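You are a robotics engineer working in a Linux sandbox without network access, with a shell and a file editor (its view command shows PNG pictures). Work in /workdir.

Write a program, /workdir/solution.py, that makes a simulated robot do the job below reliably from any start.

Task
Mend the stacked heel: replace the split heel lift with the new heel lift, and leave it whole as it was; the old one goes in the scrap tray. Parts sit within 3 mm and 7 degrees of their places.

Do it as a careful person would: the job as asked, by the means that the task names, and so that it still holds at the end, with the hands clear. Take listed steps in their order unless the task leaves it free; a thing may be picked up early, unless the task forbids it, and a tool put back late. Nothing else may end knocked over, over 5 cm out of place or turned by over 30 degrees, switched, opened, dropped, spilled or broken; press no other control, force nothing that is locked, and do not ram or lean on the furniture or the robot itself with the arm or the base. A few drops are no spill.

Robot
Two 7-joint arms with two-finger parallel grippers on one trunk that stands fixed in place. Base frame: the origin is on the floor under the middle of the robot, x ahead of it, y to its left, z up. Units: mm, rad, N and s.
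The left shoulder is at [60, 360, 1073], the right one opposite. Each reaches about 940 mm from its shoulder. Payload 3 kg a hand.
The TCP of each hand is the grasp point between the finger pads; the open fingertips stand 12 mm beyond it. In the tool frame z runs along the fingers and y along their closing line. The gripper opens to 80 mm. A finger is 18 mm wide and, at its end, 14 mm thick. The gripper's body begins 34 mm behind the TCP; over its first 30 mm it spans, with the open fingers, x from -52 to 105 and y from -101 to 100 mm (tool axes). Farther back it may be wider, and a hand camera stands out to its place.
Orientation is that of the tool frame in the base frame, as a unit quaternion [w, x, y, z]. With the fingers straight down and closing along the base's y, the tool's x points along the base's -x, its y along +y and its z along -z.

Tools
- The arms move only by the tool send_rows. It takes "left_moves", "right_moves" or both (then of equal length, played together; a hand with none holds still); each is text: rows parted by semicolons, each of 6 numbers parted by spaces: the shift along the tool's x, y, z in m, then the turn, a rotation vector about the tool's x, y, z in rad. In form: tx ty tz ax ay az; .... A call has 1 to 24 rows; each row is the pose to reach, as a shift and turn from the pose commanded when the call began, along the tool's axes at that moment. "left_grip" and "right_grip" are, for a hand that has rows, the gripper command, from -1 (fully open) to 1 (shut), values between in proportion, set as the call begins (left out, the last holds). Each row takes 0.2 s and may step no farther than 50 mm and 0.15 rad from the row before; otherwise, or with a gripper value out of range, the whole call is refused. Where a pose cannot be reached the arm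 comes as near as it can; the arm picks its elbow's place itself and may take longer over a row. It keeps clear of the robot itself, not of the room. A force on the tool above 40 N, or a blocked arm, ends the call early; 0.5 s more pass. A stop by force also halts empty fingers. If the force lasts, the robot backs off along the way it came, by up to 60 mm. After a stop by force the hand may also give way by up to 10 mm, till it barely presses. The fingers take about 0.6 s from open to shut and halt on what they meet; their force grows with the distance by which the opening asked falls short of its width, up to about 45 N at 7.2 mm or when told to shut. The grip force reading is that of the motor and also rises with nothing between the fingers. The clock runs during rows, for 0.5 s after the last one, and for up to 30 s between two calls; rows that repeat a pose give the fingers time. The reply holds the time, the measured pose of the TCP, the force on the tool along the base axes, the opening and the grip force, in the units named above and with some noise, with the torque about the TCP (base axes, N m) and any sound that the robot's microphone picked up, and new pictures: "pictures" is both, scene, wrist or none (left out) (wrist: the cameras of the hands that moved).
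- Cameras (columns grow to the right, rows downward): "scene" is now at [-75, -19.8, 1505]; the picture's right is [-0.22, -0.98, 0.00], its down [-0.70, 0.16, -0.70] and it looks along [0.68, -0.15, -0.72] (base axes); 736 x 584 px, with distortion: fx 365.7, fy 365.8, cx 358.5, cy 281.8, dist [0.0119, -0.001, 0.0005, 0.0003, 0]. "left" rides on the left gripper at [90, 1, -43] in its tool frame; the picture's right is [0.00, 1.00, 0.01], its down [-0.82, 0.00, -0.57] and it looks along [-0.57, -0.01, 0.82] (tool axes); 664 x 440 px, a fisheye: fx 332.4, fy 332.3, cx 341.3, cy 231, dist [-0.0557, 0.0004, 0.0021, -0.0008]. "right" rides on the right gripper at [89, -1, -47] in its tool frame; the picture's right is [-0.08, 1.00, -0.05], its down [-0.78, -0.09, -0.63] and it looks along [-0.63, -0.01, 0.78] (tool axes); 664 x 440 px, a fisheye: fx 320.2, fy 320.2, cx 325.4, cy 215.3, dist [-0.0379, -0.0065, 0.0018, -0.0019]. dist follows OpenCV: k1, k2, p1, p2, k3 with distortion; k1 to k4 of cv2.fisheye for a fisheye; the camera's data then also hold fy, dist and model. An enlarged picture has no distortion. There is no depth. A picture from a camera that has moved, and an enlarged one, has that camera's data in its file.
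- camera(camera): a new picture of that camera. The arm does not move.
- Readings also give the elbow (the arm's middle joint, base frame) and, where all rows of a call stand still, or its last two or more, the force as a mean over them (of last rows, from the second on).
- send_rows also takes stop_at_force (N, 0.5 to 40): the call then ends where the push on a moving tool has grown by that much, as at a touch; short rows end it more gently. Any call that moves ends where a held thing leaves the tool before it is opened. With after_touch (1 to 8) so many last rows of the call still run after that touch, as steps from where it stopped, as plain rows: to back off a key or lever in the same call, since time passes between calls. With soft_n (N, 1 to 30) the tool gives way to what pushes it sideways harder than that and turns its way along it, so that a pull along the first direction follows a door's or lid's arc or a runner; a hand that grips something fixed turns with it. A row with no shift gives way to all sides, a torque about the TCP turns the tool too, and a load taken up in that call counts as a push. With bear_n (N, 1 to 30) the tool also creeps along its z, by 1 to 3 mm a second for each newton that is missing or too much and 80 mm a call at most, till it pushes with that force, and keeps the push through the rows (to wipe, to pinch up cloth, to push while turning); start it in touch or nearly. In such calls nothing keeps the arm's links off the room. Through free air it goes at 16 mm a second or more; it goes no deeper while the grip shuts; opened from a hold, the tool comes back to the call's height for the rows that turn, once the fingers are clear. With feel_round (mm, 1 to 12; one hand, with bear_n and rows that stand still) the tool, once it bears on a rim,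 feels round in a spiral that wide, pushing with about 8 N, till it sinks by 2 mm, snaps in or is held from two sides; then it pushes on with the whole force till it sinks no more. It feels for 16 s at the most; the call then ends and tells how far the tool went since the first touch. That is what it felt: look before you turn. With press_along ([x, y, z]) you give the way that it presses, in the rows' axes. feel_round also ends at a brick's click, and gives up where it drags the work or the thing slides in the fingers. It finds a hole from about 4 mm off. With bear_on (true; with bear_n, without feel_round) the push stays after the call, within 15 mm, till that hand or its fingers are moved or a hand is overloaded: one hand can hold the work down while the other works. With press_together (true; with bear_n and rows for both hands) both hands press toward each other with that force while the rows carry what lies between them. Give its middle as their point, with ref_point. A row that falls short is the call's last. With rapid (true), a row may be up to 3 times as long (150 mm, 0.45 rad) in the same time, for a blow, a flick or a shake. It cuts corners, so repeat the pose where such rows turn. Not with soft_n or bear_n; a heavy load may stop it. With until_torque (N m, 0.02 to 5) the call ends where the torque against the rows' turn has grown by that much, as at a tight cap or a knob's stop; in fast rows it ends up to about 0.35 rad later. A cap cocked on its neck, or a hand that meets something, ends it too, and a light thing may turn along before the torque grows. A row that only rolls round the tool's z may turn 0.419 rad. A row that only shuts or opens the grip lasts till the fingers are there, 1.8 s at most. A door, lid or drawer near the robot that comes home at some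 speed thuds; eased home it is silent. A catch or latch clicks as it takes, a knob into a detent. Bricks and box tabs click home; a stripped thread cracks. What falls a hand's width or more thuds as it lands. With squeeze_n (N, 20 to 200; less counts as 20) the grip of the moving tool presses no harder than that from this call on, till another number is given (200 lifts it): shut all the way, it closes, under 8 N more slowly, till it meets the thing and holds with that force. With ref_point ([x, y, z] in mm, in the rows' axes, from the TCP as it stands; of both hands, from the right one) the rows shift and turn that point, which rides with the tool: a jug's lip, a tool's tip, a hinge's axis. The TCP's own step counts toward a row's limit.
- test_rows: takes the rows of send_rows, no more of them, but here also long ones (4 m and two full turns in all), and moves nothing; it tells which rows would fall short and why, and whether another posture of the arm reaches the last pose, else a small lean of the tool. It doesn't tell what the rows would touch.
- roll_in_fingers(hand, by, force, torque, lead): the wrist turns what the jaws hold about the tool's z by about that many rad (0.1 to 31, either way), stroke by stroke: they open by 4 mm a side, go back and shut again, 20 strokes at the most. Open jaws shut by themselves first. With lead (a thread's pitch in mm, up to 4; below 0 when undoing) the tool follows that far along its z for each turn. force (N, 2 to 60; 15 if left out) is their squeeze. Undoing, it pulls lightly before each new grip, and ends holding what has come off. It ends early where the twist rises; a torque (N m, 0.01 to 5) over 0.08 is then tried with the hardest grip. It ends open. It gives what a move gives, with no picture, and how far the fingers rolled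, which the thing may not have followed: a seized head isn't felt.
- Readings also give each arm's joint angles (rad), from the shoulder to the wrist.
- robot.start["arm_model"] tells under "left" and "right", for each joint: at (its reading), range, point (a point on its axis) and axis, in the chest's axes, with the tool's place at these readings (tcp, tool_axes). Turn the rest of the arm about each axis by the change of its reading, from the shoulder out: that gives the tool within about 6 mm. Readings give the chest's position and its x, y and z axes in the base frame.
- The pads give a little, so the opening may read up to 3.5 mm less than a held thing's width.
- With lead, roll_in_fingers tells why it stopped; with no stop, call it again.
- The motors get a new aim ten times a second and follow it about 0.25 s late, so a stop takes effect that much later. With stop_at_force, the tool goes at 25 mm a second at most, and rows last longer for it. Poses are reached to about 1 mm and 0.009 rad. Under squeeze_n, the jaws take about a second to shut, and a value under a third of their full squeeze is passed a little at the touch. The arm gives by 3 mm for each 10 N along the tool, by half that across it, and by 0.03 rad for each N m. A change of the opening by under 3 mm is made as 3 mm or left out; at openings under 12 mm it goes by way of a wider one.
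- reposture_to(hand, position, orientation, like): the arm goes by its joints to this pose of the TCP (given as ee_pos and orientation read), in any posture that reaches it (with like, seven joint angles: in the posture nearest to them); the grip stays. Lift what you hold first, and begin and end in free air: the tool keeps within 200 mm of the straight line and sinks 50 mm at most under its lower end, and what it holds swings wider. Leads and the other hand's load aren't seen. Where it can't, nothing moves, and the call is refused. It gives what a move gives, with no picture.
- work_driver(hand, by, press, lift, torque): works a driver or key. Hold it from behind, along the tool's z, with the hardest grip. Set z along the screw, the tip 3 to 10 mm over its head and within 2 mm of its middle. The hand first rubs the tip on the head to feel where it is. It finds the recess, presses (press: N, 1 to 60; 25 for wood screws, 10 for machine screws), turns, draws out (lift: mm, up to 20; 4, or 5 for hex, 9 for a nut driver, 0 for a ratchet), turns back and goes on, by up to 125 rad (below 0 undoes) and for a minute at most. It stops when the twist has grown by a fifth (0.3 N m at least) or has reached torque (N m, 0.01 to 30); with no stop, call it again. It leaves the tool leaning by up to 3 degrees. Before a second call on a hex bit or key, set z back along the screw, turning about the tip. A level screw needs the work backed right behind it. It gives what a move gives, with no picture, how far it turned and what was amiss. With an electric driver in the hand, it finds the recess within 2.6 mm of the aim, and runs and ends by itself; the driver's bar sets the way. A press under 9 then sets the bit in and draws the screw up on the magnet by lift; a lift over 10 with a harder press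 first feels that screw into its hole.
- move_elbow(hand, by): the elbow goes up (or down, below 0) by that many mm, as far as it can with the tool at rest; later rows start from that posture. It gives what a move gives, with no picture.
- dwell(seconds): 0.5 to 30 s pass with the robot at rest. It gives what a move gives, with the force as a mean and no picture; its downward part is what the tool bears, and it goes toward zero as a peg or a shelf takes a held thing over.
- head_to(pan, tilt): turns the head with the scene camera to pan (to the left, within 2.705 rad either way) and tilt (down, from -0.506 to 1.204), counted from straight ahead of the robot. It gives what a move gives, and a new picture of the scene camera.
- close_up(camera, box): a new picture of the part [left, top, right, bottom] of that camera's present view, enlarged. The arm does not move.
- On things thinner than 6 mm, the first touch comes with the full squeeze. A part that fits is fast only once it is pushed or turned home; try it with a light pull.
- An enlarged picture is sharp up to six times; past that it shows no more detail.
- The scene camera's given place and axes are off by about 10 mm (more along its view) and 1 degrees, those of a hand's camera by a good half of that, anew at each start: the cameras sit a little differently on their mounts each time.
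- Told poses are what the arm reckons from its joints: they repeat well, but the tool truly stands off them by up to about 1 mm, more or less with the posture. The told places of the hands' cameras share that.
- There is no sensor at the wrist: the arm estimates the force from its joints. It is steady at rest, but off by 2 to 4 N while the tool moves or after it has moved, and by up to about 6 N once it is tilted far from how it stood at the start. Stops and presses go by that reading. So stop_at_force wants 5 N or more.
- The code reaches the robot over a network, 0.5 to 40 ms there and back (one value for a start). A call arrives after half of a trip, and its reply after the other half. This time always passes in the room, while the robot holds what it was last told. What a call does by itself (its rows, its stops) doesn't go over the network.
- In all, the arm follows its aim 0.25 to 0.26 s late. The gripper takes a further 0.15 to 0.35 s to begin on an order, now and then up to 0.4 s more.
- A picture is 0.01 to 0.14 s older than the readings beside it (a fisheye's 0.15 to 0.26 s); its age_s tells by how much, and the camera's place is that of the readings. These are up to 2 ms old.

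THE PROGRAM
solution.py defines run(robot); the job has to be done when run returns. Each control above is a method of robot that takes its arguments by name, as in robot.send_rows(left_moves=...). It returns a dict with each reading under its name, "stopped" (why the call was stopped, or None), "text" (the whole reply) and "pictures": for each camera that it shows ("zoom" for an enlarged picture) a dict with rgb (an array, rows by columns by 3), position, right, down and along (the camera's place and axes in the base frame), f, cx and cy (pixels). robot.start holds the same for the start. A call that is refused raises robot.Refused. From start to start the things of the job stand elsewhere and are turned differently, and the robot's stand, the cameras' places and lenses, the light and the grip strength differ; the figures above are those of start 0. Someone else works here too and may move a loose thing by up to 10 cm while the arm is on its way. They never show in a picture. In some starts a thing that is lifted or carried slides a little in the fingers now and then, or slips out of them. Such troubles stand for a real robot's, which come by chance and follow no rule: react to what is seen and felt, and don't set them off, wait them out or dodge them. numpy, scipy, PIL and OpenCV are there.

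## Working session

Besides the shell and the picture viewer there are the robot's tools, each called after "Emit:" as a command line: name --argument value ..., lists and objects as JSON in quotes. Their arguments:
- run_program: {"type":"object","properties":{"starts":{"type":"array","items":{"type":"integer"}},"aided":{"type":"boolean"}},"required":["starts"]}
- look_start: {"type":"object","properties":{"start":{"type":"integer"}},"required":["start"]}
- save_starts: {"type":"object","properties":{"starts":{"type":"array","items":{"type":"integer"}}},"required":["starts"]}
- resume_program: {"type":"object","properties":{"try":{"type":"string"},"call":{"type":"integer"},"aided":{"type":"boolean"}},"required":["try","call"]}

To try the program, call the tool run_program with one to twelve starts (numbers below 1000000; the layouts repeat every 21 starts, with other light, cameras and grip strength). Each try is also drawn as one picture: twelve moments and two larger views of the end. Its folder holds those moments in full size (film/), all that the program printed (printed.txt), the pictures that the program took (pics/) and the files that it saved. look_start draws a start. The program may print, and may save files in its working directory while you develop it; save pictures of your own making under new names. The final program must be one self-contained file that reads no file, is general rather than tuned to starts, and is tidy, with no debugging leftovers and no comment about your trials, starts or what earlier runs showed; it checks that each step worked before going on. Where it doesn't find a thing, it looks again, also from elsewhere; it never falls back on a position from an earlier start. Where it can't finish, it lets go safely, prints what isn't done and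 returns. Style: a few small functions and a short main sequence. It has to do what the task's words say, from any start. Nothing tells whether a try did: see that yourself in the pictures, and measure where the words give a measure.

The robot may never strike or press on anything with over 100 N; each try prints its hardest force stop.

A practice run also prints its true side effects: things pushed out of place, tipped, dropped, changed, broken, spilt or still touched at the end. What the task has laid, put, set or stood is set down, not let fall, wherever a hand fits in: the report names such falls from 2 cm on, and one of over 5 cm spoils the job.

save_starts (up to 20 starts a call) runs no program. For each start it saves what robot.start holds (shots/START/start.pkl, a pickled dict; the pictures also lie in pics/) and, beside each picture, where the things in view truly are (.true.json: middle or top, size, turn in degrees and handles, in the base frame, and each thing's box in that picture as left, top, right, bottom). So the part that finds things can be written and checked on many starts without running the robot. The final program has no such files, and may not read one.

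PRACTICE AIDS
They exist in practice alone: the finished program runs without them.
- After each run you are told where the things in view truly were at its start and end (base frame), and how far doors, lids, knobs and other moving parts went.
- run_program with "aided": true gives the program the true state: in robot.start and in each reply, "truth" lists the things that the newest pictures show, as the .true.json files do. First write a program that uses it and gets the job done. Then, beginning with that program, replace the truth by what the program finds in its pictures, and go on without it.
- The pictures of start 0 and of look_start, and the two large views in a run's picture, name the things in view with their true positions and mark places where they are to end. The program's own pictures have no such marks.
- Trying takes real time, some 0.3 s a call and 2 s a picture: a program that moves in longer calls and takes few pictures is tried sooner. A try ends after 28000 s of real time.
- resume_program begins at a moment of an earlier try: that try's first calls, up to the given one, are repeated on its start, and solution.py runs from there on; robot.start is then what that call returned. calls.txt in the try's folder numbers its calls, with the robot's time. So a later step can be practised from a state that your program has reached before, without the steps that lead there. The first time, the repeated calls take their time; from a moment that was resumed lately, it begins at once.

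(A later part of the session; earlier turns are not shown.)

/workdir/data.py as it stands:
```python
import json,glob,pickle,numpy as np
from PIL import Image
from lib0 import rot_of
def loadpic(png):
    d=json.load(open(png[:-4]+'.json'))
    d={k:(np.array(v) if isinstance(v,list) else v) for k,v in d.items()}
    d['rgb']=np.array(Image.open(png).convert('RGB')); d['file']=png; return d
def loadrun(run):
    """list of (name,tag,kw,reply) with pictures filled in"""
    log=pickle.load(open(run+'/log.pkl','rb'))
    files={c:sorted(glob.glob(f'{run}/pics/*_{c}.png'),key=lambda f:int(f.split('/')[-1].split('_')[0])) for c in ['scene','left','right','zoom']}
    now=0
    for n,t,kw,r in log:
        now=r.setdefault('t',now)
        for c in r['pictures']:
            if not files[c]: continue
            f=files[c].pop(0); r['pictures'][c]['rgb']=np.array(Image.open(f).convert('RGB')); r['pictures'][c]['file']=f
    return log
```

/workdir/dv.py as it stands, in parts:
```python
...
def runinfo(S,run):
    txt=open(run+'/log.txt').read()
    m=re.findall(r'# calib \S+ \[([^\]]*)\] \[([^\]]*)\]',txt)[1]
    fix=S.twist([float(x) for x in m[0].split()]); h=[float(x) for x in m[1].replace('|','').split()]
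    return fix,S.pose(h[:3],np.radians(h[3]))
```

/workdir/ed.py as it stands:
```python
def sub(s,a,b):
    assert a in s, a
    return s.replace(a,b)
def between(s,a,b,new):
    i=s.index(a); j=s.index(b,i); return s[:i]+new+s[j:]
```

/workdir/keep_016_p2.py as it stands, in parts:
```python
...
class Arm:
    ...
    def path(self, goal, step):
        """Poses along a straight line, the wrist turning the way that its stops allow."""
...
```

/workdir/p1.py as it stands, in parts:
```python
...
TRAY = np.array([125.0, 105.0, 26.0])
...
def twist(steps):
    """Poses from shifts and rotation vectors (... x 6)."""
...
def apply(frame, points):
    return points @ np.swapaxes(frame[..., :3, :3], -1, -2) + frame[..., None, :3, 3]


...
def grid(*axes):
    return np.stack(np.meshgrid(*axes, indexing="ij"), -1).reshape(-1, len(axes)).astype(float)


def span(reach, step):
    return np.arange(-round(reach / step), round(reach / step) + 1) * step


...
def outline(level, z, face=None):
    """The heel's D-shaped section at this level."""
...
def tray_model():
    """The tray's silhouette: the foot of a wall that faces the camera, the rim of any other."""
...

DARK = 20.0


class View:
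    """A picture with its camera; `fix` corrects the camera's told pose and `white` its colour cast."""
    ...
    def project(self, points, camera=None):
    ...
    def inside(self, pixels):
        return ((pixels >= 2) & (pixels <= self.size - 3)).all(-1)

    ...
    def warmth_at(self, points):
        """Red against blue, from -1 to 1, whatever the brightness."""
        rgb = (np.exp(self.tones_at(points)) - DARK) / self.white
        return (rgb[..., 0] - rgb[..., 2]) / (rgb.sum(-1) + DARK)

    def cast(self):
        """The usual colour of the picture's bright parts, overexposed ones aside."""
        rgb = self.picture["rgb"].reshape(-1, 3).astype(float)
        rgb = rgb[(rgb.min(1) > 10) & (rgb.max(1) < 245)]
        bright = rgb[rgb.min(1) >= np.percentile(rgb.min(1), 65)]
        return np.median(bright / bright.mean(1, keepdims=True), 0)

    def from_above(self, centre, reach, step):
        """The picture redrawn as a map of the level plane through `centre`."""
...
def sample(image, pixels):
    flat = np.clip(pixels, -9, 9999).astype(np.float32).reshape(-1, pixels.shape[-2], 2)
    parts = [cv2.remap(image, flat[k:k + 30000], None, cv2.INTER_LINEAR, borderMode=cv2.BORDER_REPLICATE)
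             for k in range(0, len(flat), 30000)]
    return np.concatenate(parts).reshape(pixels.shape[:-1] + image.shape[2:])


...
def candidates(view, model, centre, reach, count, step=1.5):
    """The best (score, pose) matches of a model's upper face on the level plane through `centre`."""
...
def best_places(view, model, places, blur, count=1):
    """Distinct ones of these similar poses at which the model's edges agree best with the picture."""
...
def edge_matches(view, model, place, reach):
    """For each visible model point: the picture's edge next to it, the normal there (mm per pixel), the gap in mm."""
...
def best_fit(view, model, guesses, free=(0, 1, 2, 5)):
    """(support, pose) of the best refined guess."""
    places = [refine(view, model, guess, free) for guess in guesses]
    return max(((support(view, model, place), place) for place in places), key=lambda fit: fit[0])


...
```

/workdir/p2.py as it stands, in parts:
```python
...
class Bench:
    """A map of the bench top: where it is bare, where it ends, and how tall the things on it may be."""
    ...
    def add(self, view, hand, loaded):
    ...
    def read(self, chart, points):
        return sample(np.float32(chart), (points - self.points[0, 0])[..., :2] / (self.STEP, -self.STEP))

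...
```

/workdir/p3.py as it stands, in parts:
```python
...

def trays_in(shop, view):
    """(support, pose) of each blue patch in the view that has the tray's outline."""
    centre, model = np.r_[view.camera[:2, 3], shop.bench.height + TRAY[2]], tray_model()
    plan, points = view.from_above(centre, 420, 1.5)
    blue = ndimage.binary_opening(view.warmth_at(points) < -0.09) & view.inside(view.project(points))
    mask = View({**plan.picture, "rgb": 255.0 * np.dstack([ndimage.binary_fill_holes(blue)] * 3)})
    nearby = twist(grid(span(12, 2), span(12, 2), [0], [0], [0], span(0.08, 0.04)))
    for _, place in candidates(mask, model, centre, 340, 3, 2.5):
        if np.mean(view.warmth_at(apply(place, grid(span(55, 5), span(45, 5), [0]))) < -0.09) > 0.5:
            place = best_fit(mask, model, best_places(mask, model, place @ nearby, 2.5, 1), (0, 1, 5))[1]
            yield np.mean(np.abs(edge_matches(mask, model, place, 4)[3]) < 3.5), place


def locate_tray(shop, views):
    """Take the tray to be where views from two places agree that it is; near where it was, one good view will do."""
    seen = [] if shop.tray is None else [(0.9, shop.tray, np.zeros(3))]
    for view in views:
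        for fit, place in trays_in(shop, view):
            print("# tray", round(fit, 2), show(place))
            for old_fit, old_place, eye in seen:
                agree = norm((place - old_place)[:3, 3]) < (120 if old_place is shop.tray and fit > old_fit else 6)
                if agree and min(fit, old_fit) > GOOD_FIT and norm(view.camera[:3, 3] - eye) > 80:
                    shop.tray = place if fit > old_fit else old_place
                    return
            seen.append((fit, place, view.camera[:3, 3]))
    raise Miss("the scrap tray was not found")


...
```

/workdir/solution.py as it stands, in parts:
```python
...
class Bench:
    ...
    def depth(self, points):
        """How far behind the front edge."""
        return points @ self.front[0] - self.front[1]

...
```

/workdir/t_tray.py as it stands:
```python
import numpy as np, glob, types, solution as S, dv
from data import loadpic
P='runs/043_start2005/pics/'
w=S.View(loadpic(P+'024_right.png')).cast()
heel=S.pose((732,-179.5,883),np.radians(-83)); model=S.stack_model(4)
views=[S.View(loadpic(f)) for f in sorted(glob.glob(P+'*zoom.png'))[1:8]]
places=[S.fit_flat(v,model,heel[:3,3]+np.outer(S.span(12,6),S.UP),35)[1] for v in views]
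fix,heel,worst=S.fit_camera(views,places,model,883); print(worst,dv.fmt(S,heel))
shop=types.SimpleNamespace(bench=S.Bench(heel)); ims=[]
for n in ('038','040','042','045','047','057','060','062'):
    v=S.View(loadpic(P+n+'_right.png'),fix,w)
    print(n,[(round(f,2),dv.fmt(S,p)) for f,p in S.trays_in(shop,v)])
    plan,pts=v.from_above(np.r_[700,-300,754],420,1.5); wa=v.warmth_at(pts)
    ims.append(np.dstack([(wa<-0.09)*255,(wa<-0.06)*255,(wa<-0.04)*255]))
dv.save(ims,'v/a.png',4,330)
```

View /workdir/v/a.png

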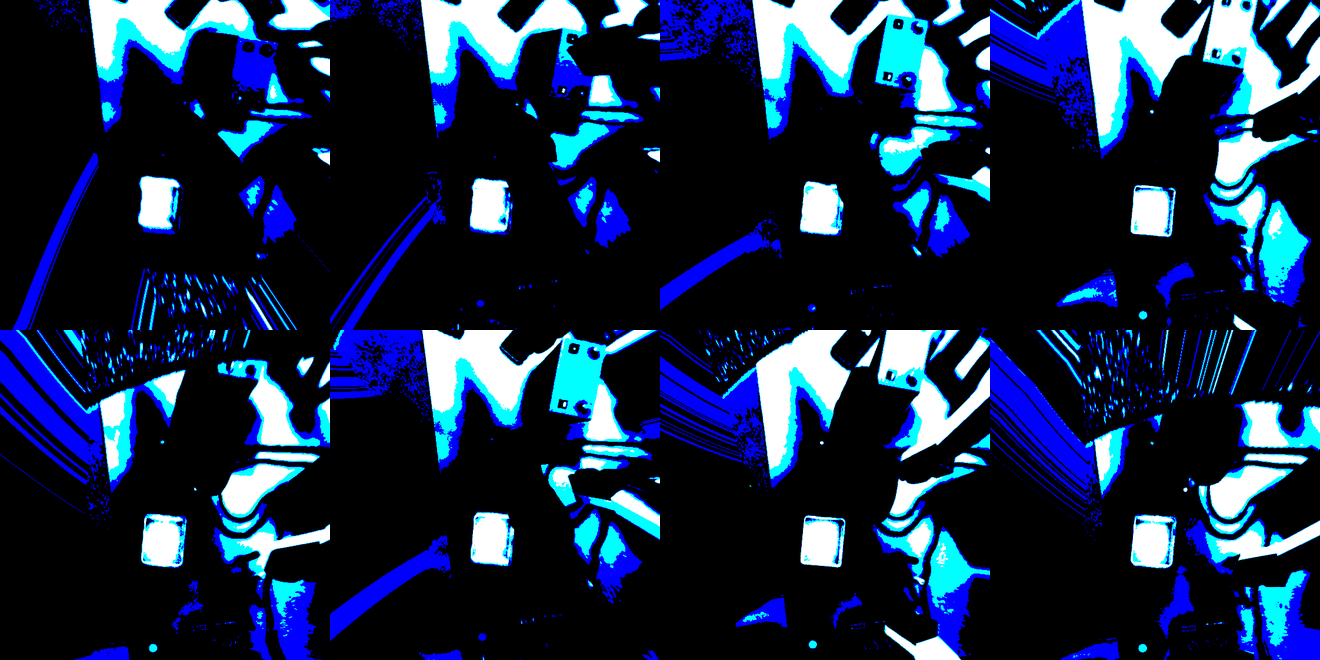

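```bash
cd /workdir && cat > e3.py <<'EOF'
from ed import *
s=open('p1.py').read()
s=sub(s,'DARK = 20.0\n','DARK = 20.0\nOVEREXPOSED = 245.0\n')
s=sub(s,'(rgb.max(1) < 245)','(rgb.max(1) < OVEREXPOSED)')
open('p1.py','w').write(s)
s=open('p3.py').read()
s=between(s,'def trays_in(','def locate_tray(','''def trays_in(shop, view):
    """(support, pose) of each blue patch in the view that has the tray's outline."""
    centre, model = np.r_[view.camera[:2, 3], shop.bench.height + TRAY[2]], tray_model()
    plan, points = view.from_above(centre, 420, 1.5)
    warmth = view.warmth_at(points) * view.inside(view.project(points)) * (plan.picture["rgb"][..., 0] < OVEREXPOSED)
    nearby = twist(grid(span(12, 2), span(12, 2), [0], [0], [0], span(0.08, 0.04)))
    for limit in (-0.09, -0.055):
        blue = ndimage.binary_opening(warmth < limit)
        mask = View({**plan.picture, "rgb": 255.0 * np.dstack([ndimage.binary_fill_holes(blue)] * 3)})
        for _, place in candidates(mask, model, centre, 340, 3, 2.5):
            if sample(np.float32(blue), plan.project(apply(place, grid(span(55, 5), span(45, 5), [0])))).mean() > 0.5:
                place = best_fit(mask, model, best_places(mask, model, place @ nearby, 2.5, 1), (0, 1, 5))[1]
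                yield np.mean(np.abs(edge_matches(mask, model, place, 4)[3]) < 3.5), place


''')
open('p3.py','w').write(s)
EOF
python3 e3.py; python3 final.py; python3 t_tray.py | cut -c1-330
cat > t_tray2.py <<'EOF'
import numpy as np, glob, re, os, types, time, solution as S, keep_final_a as O, dv
from data import loadpic
from multiprocessing import Pool
def one(run):
    txt=open(run+'/log.txt').read()
    fix,heel=dv.runinfo(S,run)
    files=sorted(glob.glob(run+'/pics/*_right.png')+glob.glob(run+'/pics/*_left.png'))
    zooms=sorted(glob.glob(run+'/pics/*_zoom.png'))
    files=[f for f in files if f>zooms[6]][:8]
    res=[]
    for M in (O,S):
        w=M.View(loadpic(files[1])).cast()
        views=[M.View(loadpic(f),fix,w) for f in files[2:]]
        shop=types.SimpleNamespace(bench=M.Bench(heel),tray=None); t=time.process_time()
        try: M.locate_tray(shop,views)
        except M.Miss: pass
        res.append((shop.tray,time.process_time()-t))
    wrong=0 if shop.tray is None else max([f for v in views for f,p in S.trays_in(shop,v) if np.linalg.norm((p-shop.tray)[:3,3])>30],default=0)
    a,b=res[0][0],res[1][0]
    return run[5:], (a is None,b is None) if a is None or b is None else round(float(np.linalg.norm((a-b)[:3,3])),1), round(res[1][1],1), round(float(wrong),2)
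seen=set(); runs=[]
for run in sorted(glob.glob('runs/*'),reverse=True):
    st=run.split('start')[-1]
    if st in seen or not os.path.exists(run+'/log.txt'): continue
    txt=open(run+'/log.txt').read()
    if '# tray' in txt and len(re.findall('# calib',txt))>=2 and '# front' in txt: seen.add(st); runs.append(run)
with Pool(4) as p: print(p.map(one,runs))
EOF
python3 t_tray2.py
```

```text
unused: ['__init__', 'run']
undefined: []
long: []
1418 lines
2.1380125513103394 [731.71 -179.58 883.00 | 0.00 0.00 -83.27]
038 []
040 [(np.float64(0.23), '[686.13 -378.21 754.00 | 0.00 0.00 102.01]')]
042 [(np.float64(0.33), '[689.92 -420.84 754.00 | 0.00 0.00 80.23]'), (np.float64(0.78), '[693.20 -414.96 754.00 | 0.00 0.00 85.60]')]
045 [(np.float64(0.49), '[693.80 -422.84 754.00 | 0.00 0.00 85.05]'), (np.float64(0.49), '[693.88 -422.78 754.00 | 0.00 0.00 84.62]'), (np.float64(0.96), '[693.33 -417.74 754.00 | 0.00 0.00 84.72]')]
047 [(np.float64(0.5), '[685.07 -410.65 754.00 | 0.00 0.00 79.33]'), (np.float64(0.78), '[698.66 -413.11 754.00 | 0.00 0.00 84.39]')]
057 [(np.float64(0.47), '[683.78 -411.29 754.00 | 0.00 0.00 84.09]'), (np.float64(0.22), '[695.55 -445.66 754.00 | 0.00 0.00 84.12]'), (np.float64(0.72), '[694.91 -419.40 754.00 | 0.00 0.00 84.36]')]
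060 [(np.float64(0.67), '[693.05 -424.62 754.00 | 0.00 0.00 85.69]'), (np.float64(1.0), '[695.56 -419.23 754.00 | 0.00 0.00 84.59]')]
062 [(np.float64(0.71), '[695.77 -416.25 754.00 | 0.00 0.00 86.15]'), (np.float64(0.76), '[698.29 -414.34 754.00 | 0.00 0.00 85.53]')]
[('040_start114', 0.0, 5.8, 0.44), ('040_start1016', 0.2, 5.2, 0.0), ('040_start1015', 0.1, 5.5, 0.5), ('040_start1014', 0.1, 5.0, 0.0), ('040_start1013', 0.0, 4.7, 0.71), ('040_start1012', 0.5, 5.2, 0.55), ('040_start1011', 0.0, 5.0, 0.0), ('040_start1005', 0.0, 5.3, 0.5), ('031_start175', 0.0, 5.8, 0.39), ('031_start1010', 0.0, 2.2, 0.0), ('031_start1009', 0.2, 5.1, 0.0), ('031_start1008', 0.0, 2.4, 0.0), ('031_start1007', 0.0, 4.3, 0.0), ('031_start1006', 0.0, 2.0, 0.0), ('031_start1004', 8.3, 5.2, 0.0), ('031_start1003', 0.1, 5.0, 0.0), ('031_start1002', 0.1, 2.4, 0.0), ('031_start1001', 0.1, 6.5, 0.0), ('029_start93', 0.7, 6.9, 0.59), ('029_start50', 0.0, 6.4, 0.59), ('029_start49', (True, True), 8.8, 0.0), ('029_start261', 0.0, 7.2, 0.59), ('028_start69', 0.0, 5.2, 0.0), ('028_start60', 0.0, 5.7, 0.48), ('028_start30', 0.2, 7.1, 0.53), ('028_start27', 0.0, 6.4, 0.34), ('028_start22', 0.0, 5.0, 0.39), ('021_start40', 0.1, 3.8, 0.0), ('021_start37', 0.0, 2.4, 0.26), ('021_start34', 0.0, 2.4, 0.0), ('021_start33', 0.0, 3.4, 0.0), ('021_start32', (True, True), 8.1, 0.0), ('021_start31', 0.0, 2.4, 0.23), ('021_start29', 0.1, 6.8, 0.25), ('021_start23', 0.0, 3.8, 0.44), ('021_start21', 0.0, 3.7, 0.0), ('020_start7', 0.0, 6.8, 0.37), ('020_start5', 0.1, 2.2, 0.0), ('020_start4', 0.6, 2.4, 0.0), ('020_start3', 0.0, 2.4, 0.0), ('020_start18', 0.0, 3.2, 0.73), ('020_start17', 0.0, 3.2, 0.0), ('020_start15', 0.1, 3.8, 0.0), ('020_start14', 0.1, 2.5, 0.57), ('016_start8', 0.0, 6.8, 0.59), ('016_start19', 0.1, 3.8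, 0.0), ('016_start16', 0.0, 2.4, 0.0), ('016_start11', (True, True), 8.8, 0.0), ('013_start9', (True, True), 9.0, 0.0), ('013_start6', 0.0, 3.7, 0.22), ('013_start13', 0.3, 3.7, 0.0), ('013_start12', 0.1, 7.4, 0.0), ('013_start10', 0.3, 3.8, 0.0), ('012_start2', 6.2, 4.3, 0.41), ('012_start1', 0.0, 3.6, 0.4), ('012_start0', 0.0, 3.4, 0.31)]
```

```bash
cd /workdir && cat > t_tray3.py <<'EOF'
import numpy as np, glob, re, os, types, time, solution as S, keep_final_a as O, dv
from data import loadpic
for run in ('040_start1013','020_start18','029_start93','029_start261','031_start1004','012_start2'):
    run='runs/'+run; print(run)
    fix,heel=dv.runinfo(S,run)
    files=sorted(glob.glob(run+'/pics/*_right.png')+glob.glob(run+'/pics/*_left.png'))
    zooms=sorted(glob.glob(run+'/pics/*_zoom.png'))
    files=[f for f in files if f>zooms[6]][:8]
    for M in (O,S):
        w=M.View(loadpic(files[1])).cast()
        shop=types.SimpleNamespace(bench=M.Bench(heel),tray=None)
        print('  ',' | '.join(' '.join('%.2f@%d,%d'%(f,*p[:2,3]) for f,p in M.trays_in(shop,M.View(loadpic(f),fix,w)) if f>.45) for f in files[2:]))
EOF
python3 t_tray3.py
```

```text
runs/040_start1013
    |  | 1.00@714,-589 | 1.00@711,-587 | 0.83@711,-587 | 
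    |  | 1.00@714,-589 1.00@713,-588 | 1.00@711,-587 0.63@713,-585 | 0.83@711,-587 0.66@712,-585 0.71@506,-601 0.62@516,-594 | 
runs/020_start18
   1.00@606,-589 | 0.58@607,-586 |  |  | 1.00@607,-588 | 
   1.00@606,-589 0.86@605,-590 0.73@393,-638 | 0.58@607,-586 0.62@605,-587 |  |  | 1.00@607,-588 0.97@608,-587 | 
runs/029_start93
    |  | 0.54@241,-817 | 0.83@242,-813 | 1.00@243,-811 | 
   0.59@978,-401 |  | 0.54@241,-817 0.54@241,-819 | 0.83@242,-813 0.73@242,-815 0.51@227,-813 | 1.00@242,-811 0.96@243,-813 | 
runs/029_start261
    |  | 0.50@100,-884 | 0.77@97,-879 | 1.00@99,-880 | 
   0.59@836,-468 |  | 0.50@100,-884 0.51@99,-885 | 0.77@97,-879 0.66@98,-882 | 1.00@99,-880 1.00@100,-881 | 
runs/031_start1004
    |  | 0.59@807,-637 | 0.75@798,-637 | 0.59@805,-638 | 
    |  | 0.58@807,-637 0.66@802,-638 | 0.77@798,-636 0.66@800,-638 | 0.60@805,-638 0.84@802,-636 | 
runs/012_start2
   1.00@662,-106 |  | 0.98@667,-105 |  |  | 0.73@663,-107
   1.00@662,-106 0.97@663,-106 |  | 0.99@668,-101 1.00@667,-103 |  |  | 0.73@663,-107 0.59@661,-108
```

```bash
cd /workdir && cat > e4.py <<'EOF'
from ed import *
s=open('p3.py').read()
s=sub(s,'''            if sample(np.float32(blue), plan.project(apply(place, grid(span(55, 5), span(45, 5), [0])))).mean() > 0.5:
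''','''            floor = plan.project(apply(place, grid(span(55, 5), span(45, 5), [0])))
            if sample(np.float32(blue), floor).mean() > 0.5 and shop.bench.depth(place[:3, 3]) > 0:
''')
s=sub(s,'"""(support, pose) of each blue patch in the view that has the tray\'s outline."""','"""(support, pose) of each blue patch on the bench that has the tray\'s outline in this view."""')
open('p3.py','w').write(s)
EOF
python3 e4.py; python3 final.py; python3 -c "import solution"; cp solution.py keep_final_b.py
```

```text
unused: ['__init__', 'run']
undefined: []
long: []
1419 lines
```

Emit:
run_program --starts '[2005,2011,2012,2013,2014,2015,2016,2017,2018,2019,2020,2021]'

```text
start 2005: the program ran to its end; ended at 627 s after 231 calls; force stops 0; side effects: none; picture: runs/044_start2005/film.png
truly, at the start (base frame, mm): heel lift middle [732.0, -177.0, 837.0], turned -83.0 degrees; new heel lift middle [589.0, 170.0, 747.0], turned -112.0 degrees; heel lift middle [732.0, -178.0, 857.0], turned -83.0 degrees; heel lift middle [732.0, -179.0, 867.0], turned -83.0 degrees; rubber heel tip middle [732.0, -180.0, 878.0], turned -83.0 degrees; split heel lift middle [732.0, -178.0, 847.0], turned -83.0 degrees; heel scrap top [695.0, -419.0, 731.0], turned -95.0 degrees; lift rest middle [589.0, 170.0, 735.0], turned -112.0 degrees; mobile phone middle [788.0, 120.0, 731.0], turned -41.0 degrees; steamer filler cap middle [1010.0, 50.0, 899.0], turned -87.0 degrees
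truly, at the end (base frame, mm): heel lift middle [732.0, -176.0, 837.0], turned -84.0 degrees; new heel lift middle [732.0, -177.0, 847.0], turned -85.0 degrees; heel lift middle [697.0, -24.0, 732.0], turned -171.0 degrees; heel lift middle [607.0, -193.0, 732.0], turned 6.0 degrees; rubber heel tip middle [684.0, 32.0, 732.0], turned -83.0 degrees; split heel lift middle [685.0, -433.0, 736.0], turned 40.0 degrees; heel scrap top [695.0, -419.0, 731.0], turned -95.0 degrees; scooter battery middle [845.0, -44.0, 779.0], turned -101.0 degrees; mobile phone middle [788.0, 120.0, 731.0], turned -41.0 degrees; lift rest middle [589.0, 170.0, 735.0], turned -112.0 degrees; bobble remover power middle [945.0, 153.0, 804.0], slid to -0.0 (shut 0.0, open 14.0); bobble remover middle [970.0, 144.0, 762.0], turned -96.0 degrees; cordless clothes steamer middle [986.0, 48.0, 815.0], turned -87.0 degrees; coin middle [871.0, 233.0, 729.0], turned -30.0 degrees; coin middle [850.0, 271.0, 729.0], turned 0.0 degrees; steamer filler cap middle [1010.0, 50.0, 899.0], turned -87.0 degrees
truly, parts that move: battery charger switch slides from 0 (shut) to 14 (open) mm: 0 at the start, 0 to 0 on the way, 0 at the end; bobble remover power slides from 0 (shut) to 14 (open) mm: -0 at the start, -0 to -0 on the way, -0 at the end; cell charger lid turns from 0 (shut) to 105 (open) degrees: 96.4 at the start, 96.4 to 96.4 on the way, 96.4 at the end
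Trying again: the right hand did not arrive (stopped in row 9 (right hand): the held thing left the tool; the commanded pose is now the measured one)
Trying again: the right hand did not arrive (stopped in row 11 (right hand): the held thing left the tool; the commanded pose is now the measured one)
Trying again: the right hand did not arrive (stopped in row 12 (right hand): the held thing left the tool; the commanded pose is now the measured one)
Trying again: there is no free spot on the bench
Trying again: there is no free spot on the bench
Trying again: there is no free spot on the bench
Trying again: there is no free spot on the bench
Trying again: there is no free spot on the bench
Trying again: there is no free spot on the bench
Trying again: there is no free spot on the bench
Trying again: there is no free spot on the bench
Trying again: there is no free spot on the bench
Trying again: there is no free spot on the bench
Trying again: there is no free spot on the bench
Trying again: there is no free spot on the bench
The heel is not mended: could not stack the lift 3

start 2011: the program ran to its end; ended at 578 s after 247 calls; force stops 0; side effects: none; picture: runs/044_start2011/film.png
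truly, at the start (base frame, mm): heel lift middle [716.0, -301.0, 840.0], turned -93.0 degrees; new heel lift middle [759.0, 78.0, 749.0], turned 137.0 degrees; heel lift middle [716.0, -303.0, 859.0], turned -93.0 degrees; heel lift middle [716.0, -304.0, 869.0], turned -93.0 degrees; rubber heel tip middle [716.0, -305.0, 880.0], turned -93.0 degrees; split heel lift middle [716.0, -302.0, 849.0], turned -93.0 degrees; heel scrap top [628.0, -550.0, 733.0], turned -70.0 degrees; scrap tray middle [628.0, -550.0, 742.0], turned -70.0 degrees; lift rest middle [750.0, 73.0, 737.0], turned -51.0 degrees
truly, at the end (base frame, mm): heel lift middle [716.0, -301.0, 839.0], turned -93.0 degrees; new heel lift middle [716.0, -302.0, 849.0], turned -93.0 degrees; heel lift middle [716.0, -303.0, 859.0], turned -93.0 degrees; heel lift middle [716.0, -304.0, 869.0], turned -93.0 degrees; rubber heel tip middle [716.0, -305.0, 880.0], turned -93.0 degrees; split heel lift middle [619.0, -554.0, 738.0], turned 20.0 degrees; heel scrap top [628.0, -550.0, 733.0], turned -70.0 degrees; scrap tray middle [628.0, -550.0, 742.0], turned -70.0 degrees
truly, parts that move: battery charger switch slides from 0 (shut) to 14 (open) mm: 0 at the start, 0 to 0 on the way, 0 at the end; cell charger lid turns from 0 (shut) to 105 (open) degrees: 97 at the start, 97 to 97 on the way, 97 at the end; bobble remover power slides from 0 (shut) to 14 (open) mm: -0 at the start, -0 to -0 on the way, -0 at the end; punch lever turns from 0 (shut) to 35 (open) degrees: -0 at the start, -0 to -0 on the way, -0 at the end; label printer print button slides from 0 (shut) to 3 (open) mm: -0 at the start, -0 to -0 on the way, -0 at the end; cordless clothes steamer power slides from 0 (shut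) to 14 (open) mm: 0 at the start, 0 to 0 on the way, 0 at the end
The heel is mended.

start 2012: the program ran to its end; ended at 532 s after 222 calls; force stops 0; side effects: none; picture: runs/044_start2012/film.png
truly, at the start (base frame, mm): heel lift middle [776.0, -305.0, 832.0], turned -85.0 degrees; new heel lift middle [640.0, 68.0, 741.0], turned -124.0 degrees; heel lift middle [776.0, -307.0, 851.0], turned -85.0 degrees; heel lift middle [776.0, -308.0, 861.0], turned -85.0 degrees; rubber heel tip middle [776.0, -309.0, 872.0], turned -85.0 degrees; split heel lift middle [776.0, -306.0, 841.0], turned -85.0 degrees; heel scrap top [802.0, -638.0, 725.0], turned -96.0 degrees; lift rest middle [650.0, 68.0, 729.0], turned -114.0 degrees
truly, at the end (base frame, mm): heel lift middle [776.0, -305.0, 832.0], turned -85.0 degrees; new heel lift middle [776.0, -306.0, 841.0], turned -85.0 degrees; heel lift middle [776.0, -307.0, 851.0], turned -85.0 degrees; heel lift middle [776.0, -308.0, 861.0], turned -85.0 degrees; rubber heel tip middle [776.0, -309.0, 872.0], turned -85.0 degrees; split heel lift middle [797.0, -635.0, 730.0], turned -51.0 degrees; heel scrap top [802.0, -638.0, 725.0], turned -96.0 degrees
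truly, parts that move: battery charger switch slides from 0 (shut) to 14 (open) mm: 0 at the start, 0 to 0 on the way, 0 at the end; bobble remover power slides from 0 (shut) to 14 (open) mm: -0 at the start, -0 to -0 on the way, -0 at the end; cell charger lid turns from 0 (shut) to 105 (open) degrees: 102.7 at the start, 102.7 to 102.7 on the way, 102.7 at the end
Trying again: the rubber tip does not lie as expected
The heel is mended.

start 2013: the program ran to its end; ended at 943 s after 327 calls; force stops 0; side effects: heel lift4 on the floor; picture: runs/044_start2013/film.png
truly, at the start (base frame, mm): heel lift middle [674.0, -335.0, 831.0], turned -95.0 degrees; new heel lift middle [707.0, -35.0, 740.0], turned -119.0 degrees; heel lift middle [674.0, -337.0, 851.0], turned -95.0 degrees; heel lift middle [674.0, -338.0, 861.0], turned -95.0 degrees; rubber heel tip middle [674.0, -339.0, 871.0], turned -95.0 degrees; split heel lift middle [674.0, -336.0, 841.0], turned -95.0 degrees; heel scrap top [608.0, -590.0, 725.0], turned -112.0 degrees; lift rest middle [707.0, -35.0, 728.0], turned -119.0 degrees
truly, at the end (base frame, mm): heel lift middle [674.0, -335.0, 831.0], turned -95.0 degrees; new heel lift middle [675.0, -337.0, 841.0], turned -95.0 degrees; heel lift middle [674.0, -338.0, 851.0], turned -95.0 degrees; heel lift middle [313.0, 81.0, 6.0], turned 65.0 degrees; rubber heel tip middle [663.0, -189.0, 726.0], turned -95.0 degrees; split heel lift middle [599.0, -603.0, 730.0], turned 22.0 degrees; heel scrap top [610.0, -595.0, 725.0], turned -112.0 degrees; scrap tray middle [610.0, -595.0, 734.0], turned -112.0 degrees
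truly, parts that move: battery charger switch slides from 0 (shut) to 14 (open) mm: 0 at the start, 0 to 0 on the way, 0 at the end; bobble remover power slides from 0 (shut) to 14 (open) mm: -0 at the start, -0 to -0 on the way, -0 at the end; cell charger lid turns from 0 (shut) to 105 (open) degrees: 97.6 at the start, 97.6 to 97.6 on the way, 97.6 at the end
Trying again: the right hand did not arrive (stopped in row 14 (right hand): the held thing left the tool; the commanded pose is now the measured one)
Trying again: the lift 4 was not found
Trying again: the lift 4 was not found
The heel is not mended: the lift 4 was not found

start 2014: the program ran to its end; ended at 555 s after 246 calls; force stops 0; side effects: none; picture: runs/044_start2014/film.png
truly, at the start (base frame, mm): heel lift middle [751.0, -226.0, 828.0], turned -89.0 degrees; new heel lift middle [703.0, -574.0, 738.0], turned 24.0 degrees; heel lift middle [751.0, -228.0, 848.0], turned -89.0 degrees; heel lift middle [751.0, -229.0, 858.0], turned -89.0 degrees; rubber heel tip middle [751.0, -230.0, 869.0], turned -89.0 degrees; split heel lift middle [751.0, -227.0, 838.0], turned -89.0 degrees; heel scrap top [696.0, 22.0, 722.0], turned -84.0 degrees; scrap tray middle [696.0, 22.0, 731.0], turned -84.0 degrees; mobile phone middle [861.0, 84.0, 722.0], turned 17.0 degrees; steamer filler cap middle [1015.0, -25.0, 890.0], turned -103.0 degrees; bobble remover power middle [991.0, 104.0, 795.0], slid to 0.0 (shut 0.0, open 14.0); coin middle [913.0, 184.0, 720.0], turned -88.0 degrees; scooter battery middle [874.0, -141.0, 770.0], turned -90.0 degrees; coin middle [909.0, 237.0, 720.0], turned -52.0 degrees; cordless clothes steamer middle [992.0, -19.0, 806.0],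 turned -103.0 degrees
truly, at the end (base frame, mm): heel lift middle [751.0, -226.0, 828.0], turned -89.0 degrees; new heel lift middle [751.0, -227.0, 838.0], turned -89.0 degrees; heel lift middle [751.0, -228.0, 848.0], turned -89.0 degrees; heel lift middle [751.0, -229.0, 858.0], turned -89.0 degrees; rubber heel tip middle [751.0, -230.0, 869.0], turned -89.0 degrees; split heel lift middle [690.0, 20.0, 727.0], turned -25.0 degrees; heel scrap top [696.0, 22.0, 722.0], turned -84.0 degrees
truly, parts that move: bobble remover power slides from 0 (shut) to 14 (open) mm: 0 at the start, 0 to 0 on the way, 0 at the end; battery charger switch slides from 0 (shut) to 14 (open) mm: 0 at the start, 0 to 0 on the way, 0 at the end; cell charger lid turns from 0 (shut) to 105 (open) degrees: 101 at the start, 101 to 101 on the way, 101 at the end
Trying again: the right hand did not arrive (stopped in row 3 (right hand): the held thing left the tool; the commanded pose is now the measured one)
The heel is mended.

start 2015: the program ran to its end; ended at 527 s after 222 calls; force stops 0; side effects: none; picture: runs/044_start2015/film.png
truly, at the start (base frame, mm): heel lift middle [693.0, 340.0, 828.0], turned -46.0 degrees; new heel lift middle [475.0, 580.0, 738.0], turned -33.0 degrees; heel lift middle [694.0, 339.0, 848.0], turned -46.0 degrees; heel lift middle [695.0, 338.0, 858.0], turned -46.0 degrees; rubber heel tip middle [696.0, 337.0, 869.0], turned -46.0 degrees; split heel lift middle [694.0, 339.0, 838.0], turned -46.0 degrees; heel scrap top [806.0, 98.0, 722.0], turned -36.0 degrees; lift rest middle [474.0, 581.0, 726.0], turned -33.0 degrees; mobile phone middle [583.0, 651.0, 722.0], turned 75.0 degrees
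truly, at the end (base frame, mm): heel lift middle [693.0, 340.0, 828.0], turned -46.0 degrees; new heel lift middle [694.0, 339.0, 838.0], turned -47.0 degrees; heel lift middle [694.0, 338.0, 848.0], turned -46.0 degrees; heel lift middle [695.0, 338.0, 858.0], turned -46.0 degrees; rubber heel tip middle [696.0, 337.0, 869.0], turned -45.0 degrees; split heel lift middle [790.0, 92.0, 727.0], turned -141.0 degrees; heel scrap top [806.0, 98.0, 722.0], turned -36.0 degrees; lift rest middle [474.0, 581.0, 726.0], turned -33.0 degrees
truly, parts that move: battery charger switch slides from 0 (shut) to 14 (open) mm: 0 at the start, 0 to 0 on the way, 0 at the end; bobble remover power slides from 0 (shut) to 14 (open) mm: -0 at the start, -0 to -0 on the way, -0 at the end; punch lever turns from 0 (shut) to 35 (open) degrees: -0 at the start, -0 to -0 on the way, -0 at the end; cell charger lid turns from 0 (shut) to 105 (open) degrees: 93.9 at the start, 93.9 to 93.9 on the way, 93.9 at the end; label printer print button slides from 0 (shut) to 3 (open) mm: -0 at the start, -0 to -0 on the way, -0 at the end; cordless clothes steamer power slides from 0 (shut) to 14 (open) mm: 0 at the start, 0 to 0 on the way, 0 at the end
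Trying again: the lift 3 does not lie as expected
The heel is mended.

start 2016: the program ran to its end; ended at 549 s after 234 calls; force stops 0; side effects: none; picture: runs/044_start2016/film.png
truly, at the start (base frame, mm): heel lift middle [723.0, -245.0, 836.0], turned -90.0 degrees; new heel lift middle [635.0, -494.0, 746.0], turned 154.0 degrees; heel lift middle [723.0, -247.0, 856.0], turned -90.0 degrees; heel lift middle [723.0, -248.0, 866.0], turned -90.0 degrees; rubber heel tip middle [723.0, -249.0, 876.0], turned -90.0 degrees; split heel lift middle [723.0, -246.0, 846.0], turned -90.0 degrees; heel scrap top [657.0, -7.0, 730.0], turned -113.0 degrees; scrap tray middle [657.0, -7.0, 739.0], turned -113.0 degrees; lift rest middle [642.0, -494.0, 733.0], turned -124.0 degrees
truly, at the end (base frame, mm): heel lift middle [723.0, -244.0, 836.0], turned -90.0 degrees; new heel lift middle [723.0, -245.0, 846.0], turned -90.0 degrees; heel lift middle [723.0, -247.0, 856.0], turned -90.0 degrees; heel lift middle [723.0, -248.0, 866.0], turned -91.0 degrees; rubber heel tip middle [723.0, -249.0, 876.0], turned -91.0 degrees; split heel lift middle [650.0, -8.0, 735.0], turned 158.0 degrees; heel scrap top [657.0, -7.0, 730.0], turned -113.0 degrees; lift rest middle [642.0, -494.0, 733.0], turned -124.0 degrees
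truly, parts that move: battery charger switch slides from 0 (shut) to 14 (open) mm: 0 at the start, 0 to 0 on the way, 0 at the end; bobble remover power slides from 0 (shut) to 14 (open) mm: -0 at the start, -0 to -0 on the way, -0 at the end; cell charger lid turns from 0 (shut) to 105 (open) degrees: 95.8 at the start, 95.8 to 95.8 on the way, 95.8 at the end; cordless clothes steamer power slides from 0 (shut) to 14 (open) mm: 0 at the start, 0 to 0 on the way, 0 at the end
The heel is mended.

start 2017: the program ran to its end; ended at 538 s after 224 calls; force stops 0; side effects: none; picture: runs/044_start2017/film.png
truly, at the start (base frame, mm): heel lift middle [712.0, -259.0, 826.0], turned -88.0 degrees; new heel lift middle [693.0, -74.0, 735.0], turned 144.0 degrees; heel lift middle [712.0, -261.0, 846.0], turned -88.0 degrees; heel lift middle [712.0, -262.0, 856.0], turned -88.0 degrees; rubber heel tip middle [712.0, -263.0, 866.0], turned -88.0 degrees; split heel lift middle [712.0, -260.0, 836.0], turned -88.0 degrees; heel scrap top [691.0, -571.0, 720.0], turned -91.0 degrees; lift rest middle [694.0, -50.0, 723.0], turned -118.0 degrees
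truly, at the end (base frame, mm): heel lift middle [712.0, -259.0, 826.0], turned -88.0 degrees; new heel lift middle [713.0, -260.0, 836.0], turned -87.0 degrees; heel lift middle [712.0, -261.0, 846.0], turned -87.0 degrees; heel lift middle [713.0, -262.0, 856.0], turned -88.0 degrees; rubber heel tip middle [712.0, -263.0, 866.0], turned -87.0 degrees; split heel lift middle [694.0, -578.0, 725.0], turned -135.0 degrees; heel scrap top [691.0, -571.0, 720.0], turned -91.0 degrees
truly, parts that move: bobble remover power slides from 0 (shut) to 14 (open) mm: -0 at the start, -0 to -0 on the way, -0 at the end; battery charger switch slides from 0 (shut) to 14 (open) mm: 0 at the start, 0 to 0 on the way, 0 at the end; cell charger lid turns from 0 (shut) to 105 (open) degrees: 101.8 at the start, 101.8 to 101.8 on the way, 101.8 at the end
Trying again: the lift 3 does not lie as expected
The heel is mended.

start 2018: the program ran to its end; ended at 513 s after 214 calls; force stops 0; side effects: none; picture: runs/044_start2018/film.png
truly, at the start (base frame, mm): heel lift middle [716.0, -337.0, 839.0], turned -93.0 degrees; new heel lift middle [640.0, -563.0, 748.0], turned 75.0 degrees; heel lift middle [716.0, -339.0, 859.0], turned -93.0 degrees; heel lift middle [716.0, -340.0, 869.0], turned -93.0 degrees; rubber heel tip middle [716.0, -341.0, 879.0], turned -93.0 degrees; split heel lift middle [716.0, -338.0, 849.0], turned -93.0 degrees; heel scrap top [666.0, -104.0, 733.0], turned 124.0 degrees; lift rest middle [639.0, -563.0, 736.0], turned 75.0 degrees; scrap tray middle [666.0, -104.0, 742.0], turned 124.0 degrees
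truly, at the end (base frame, mm): heel lift middle [716.0, -337.0, 839.0], turned -93.0 degrees; new heel lift middle [716.0, -339.0, 849.0], turned -93.0 degrees; heel lift middle [716.0, -340.0, 859.0], turned -93.0 degrees; heel lift middle [715.0, -340.0, 869.0], turned -93.0 degrees; rubber heel tip middle [716.0, -341.0, 879.0], turned -93.0 degrees; split heel lift middle [664.0, -107.0, 738.0], turned 18.0 degrees; heel scrap top [666.0, -104.0, 733.0], turned 124.0 degrees; lift rest middle [639.0, -563.0, 736.0], turned 75.0 degrees
truly, parts that move: battery charger switch slides from 0 (shut) to 14 (open) mm: 0 at the start, 0 to 0 on the way, 0 at the end; cell charger lid turns from 0 (shut) to 105 (open) degrees: 96.3 at the start, 96.3 to 96.3 on the way, 96.3 at the end; cordless clothes steamer power slides from 0 (shut) to 14 (open) mm: 0 at the start, 0 to 0 on the way, 0 at the end; bobble remover power slides from 0 (shut) to 14 (open) mm: -0 at the start, -0 to -0 on the way, -0 at the end; counting money box clear button slides from 0 (shut) to 3 (open) mm: -0 at the start, -0 to -0 on the way, -0 at the end
The heel is mended.

start 2019: the program ran to its end; ended at 507 s after 215 calls; force stops 0; side effects: none; picture: runs/044_start2019/film.png
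truly, at the start (base frame, mm): heel lift middle [737.0, -279.0, 829.0], turned -92.0 degrees; new heel lift middle [701.0, 50.0, 738.0], turned -172.0 degrees; heel lift middle [737.0, -281.0, 849.0], turned -92.0 degrees; heel lift middle [737.0, -282.0, 859.0], turned -92.0 degrees; rubber heel tip middle [737.0, -283.0, 869.0], turned -92.0 degrees; split heel lift middle [737.0, -280.0, 839.0], turned -92.0 degrees; heel scrap top [623.0, -607.0, 723.0], turned -76.0 degrees; scrap tray middle [623.0, -607.0, 732.0], turned -76.0 degrees; lift rest middle [709.0, 65.0, 726.0], turned -113.0 degrees; scooter battery middle [836.0, -180.0, 770.0], turned -58.0 degrees; rechargeable cell middle [792.0, -610.0, 744.0], turned -49.0 degrees; rechargeable cell middle [839.0, -540.0, 744.0], turned -42.0 degrees; mobile phone middle [861.0, 44.0, 723.0], turned 32.0 degrees
truly, at the end (base frame, mm): heel lift middle [737.0, -279.0, 829.0], turned -92.0 degrees; new heel lift middle [737.0, -280.0, 839.0], turned -92.0 degrees; heel lift middle [737.0, -281.0, 849.0], turned -93.0 degrees; heel lift middle [737.0, -282.0, 859.0], turned -92.0 degrees; rubber heel tip middle [737.0, -283.0, 869.0], turned -93.0 degrees; split heel lift middle [614.0, -610.0, 728.0], turned -16.0 degrees; heel scrap top [623.0, -607.0, 723.0], turned -76.0 degrees
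truly, parts that move: bobble remover power slides from 0 (shut) to 14 (open) mm: -0 at the start, -0 to -0 on the way, -0 at the end; battery charger switch slides from 0 (shut) to 14 (open) mm: 0 at the start, 0 to 0 on the way, 0 at the end; cell charger lid turns from 0 (shut) to 105 (open) degrees: 97.9 at the start, 97.9 to 97.9 on the way, 97.9 at the end
The heel is mended.

start 2020: the program ran to its end; ended at 638 s after 269 calls; force stops 0; side effects: none; picture: runs/044_start2020/film.png
truly, at the start (base frame, mm): heel lift middle [717.0, -310.0, 823.0], turned -88.0 degrees; new heel lift middle [706.0, -2.0, 732.0], turned -125.0 degrees; heel lift middle [717.0, -312.0, 842.0], turned -88.0 degrees; heel lift middle [717.0, -313.0, 852.0], turned -88.0 degrees; rubber heel tip middle [717.0, -314.0, 863.0], turned -88.0 degrees; split heel lift middle [717.0, -311.0, 832.0], turned -88.0 degrees; heel scrap top [661.0, -611.0, 716.0], turned -88.0 degrees; lift rest middle [706.0, -2.0, 720.0], turned -125.0 degrees; mobile phone middle [841.0, 12.0, 716.0], turned -17.0 degrees; bobble remover power middle [951.0, 21.0, 789.0], slid to -0.0 (shut 0.0, open 14.0); scooter battery middle [837.0, -219.0, 764.0], turned -125.0 degrees; steamer filler cap middle [1024.0, -83.0, 884.0], turned -82.0 degrees; coin middle [866.0, 133.0, 714.0], turned -70.0 degrees; scrap tray middle [661.0, -611.0, 725.0], turned -88.0 degrees; coin middle [876.0, 162.0, 714.0], turned 135.0 degrees
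truly, at the end (base frame, mm): heel lift middle [717.0, -310.0, 823.0], turned -88.0 degrees; new heel lift middle [717.0, -311.0, 832.0], turned -88.0 degrees; heel lift middle [717.0, -312.0, 842.0], turned -87.0 degrees; heel lift middle [717.0, -313.0, 852.0], turned -88.0 degrees; rubber heel tip middle [717.0, -314.0, 863.0], turned -88.0 degrees; split heel lift middle [654.0, -617.0, 721.0], turned 47.0 degrees; heel scrap top [661.0, -611.0, 716.0], turned -88.0 degrees
truly, parts that move: bobble remover power slides from 0 (shut) to 14 (open) mm: -0 at the start, -0 to -0 on the way, -0 at the end; battery charger switch slides from 0 (shut) to 14 (open) mm: 0 at the start, 0 to 0 on the way, 0 at the end; cell charger lid turns from 0 (shut) to 105 (open) degrees: 92.8 at the start, 92.8 to 92.8 on the way, 92.8 at the end
Trying again: the right hand did not arrive (stopped in row 4 (right hand): the held thing left the tool; the commanded pose is now the measured one)
Trying again: the lift 3 does not lie as expected
Trying again: the right hand did not arrive (stopped in row 6 (right hand): the held thing left the tool; the commanded pose is now the measured one)
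The heel is mended.

start 2021: the program ran to its end; ended at 532 s after 223 calls; force stops 0; side effects: none; picture: runs/044_start2021/film.png
truly, at the start (base frame, mm): heel lift middle [761.0, -314.0, 834.0], turned -90.0 degrees; new heel lift middle [697.0, 12.0, 743.0], turned 103.0 degrees; heel lift middle [761.0, -316.0, 853.0], turned -90.0 degrees; heel lift middle [761.0, -317.0, 863.0], turned -90.0 degrees; rubber heel tip middle [761.0, -318.0, 874.0], turned -90.0 degrees; split heel lift middle [761.0, -315.0, 844.0], turned -90.0 degrees; heel scrap top [713.0, -589.0, 728.0], turned -72.0 degrees; scrap tray middle [713.0, -589.0, 737.0], turned -72.0 degrees; lift rest middle [711.0, 26.0, 731.0], turned -101.0 degrees
truly, at the end (base frame, mm): heel lift middle [761.0, -314.0, 834.0], turned -90.0 degrees; new heel lift middle [761.0, -315.0, 844.0], turned -90.0 degrees; heel lift middle [761.0, -316.0, 853.0], turned -90.0 degrees; heel lift middle [761.0, -317.0, 863.0], turned -90.0 degrees; rubber heel tip middle [761.0, -318.0, 874.0], turned -90.0 degrees; split heel lift middle [708.0, -604.0, 733.0], turned 62.0 degrees; heel scrap top [713.0, -589.0, 728.0], turned -72.0 degrees
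truly, parts that move: battery charger switch slides from 0 (shut) to 14 (open) mm: 0 at the start, 0 to 0 on the way, 0 at the end; bobble remover power slides from 0 (shut) to 14 (open) mm: -0 at the start, -0 to -0 on the way, -0 at the end; cell charger lid turns from 0 (shut) to 105 (open) degrees: 95.2 at the start, 95.2 to 95.2 on the way, 95.2 at the end
Trying again: the lift 3 does not lie as expected
The heel is mended.
```

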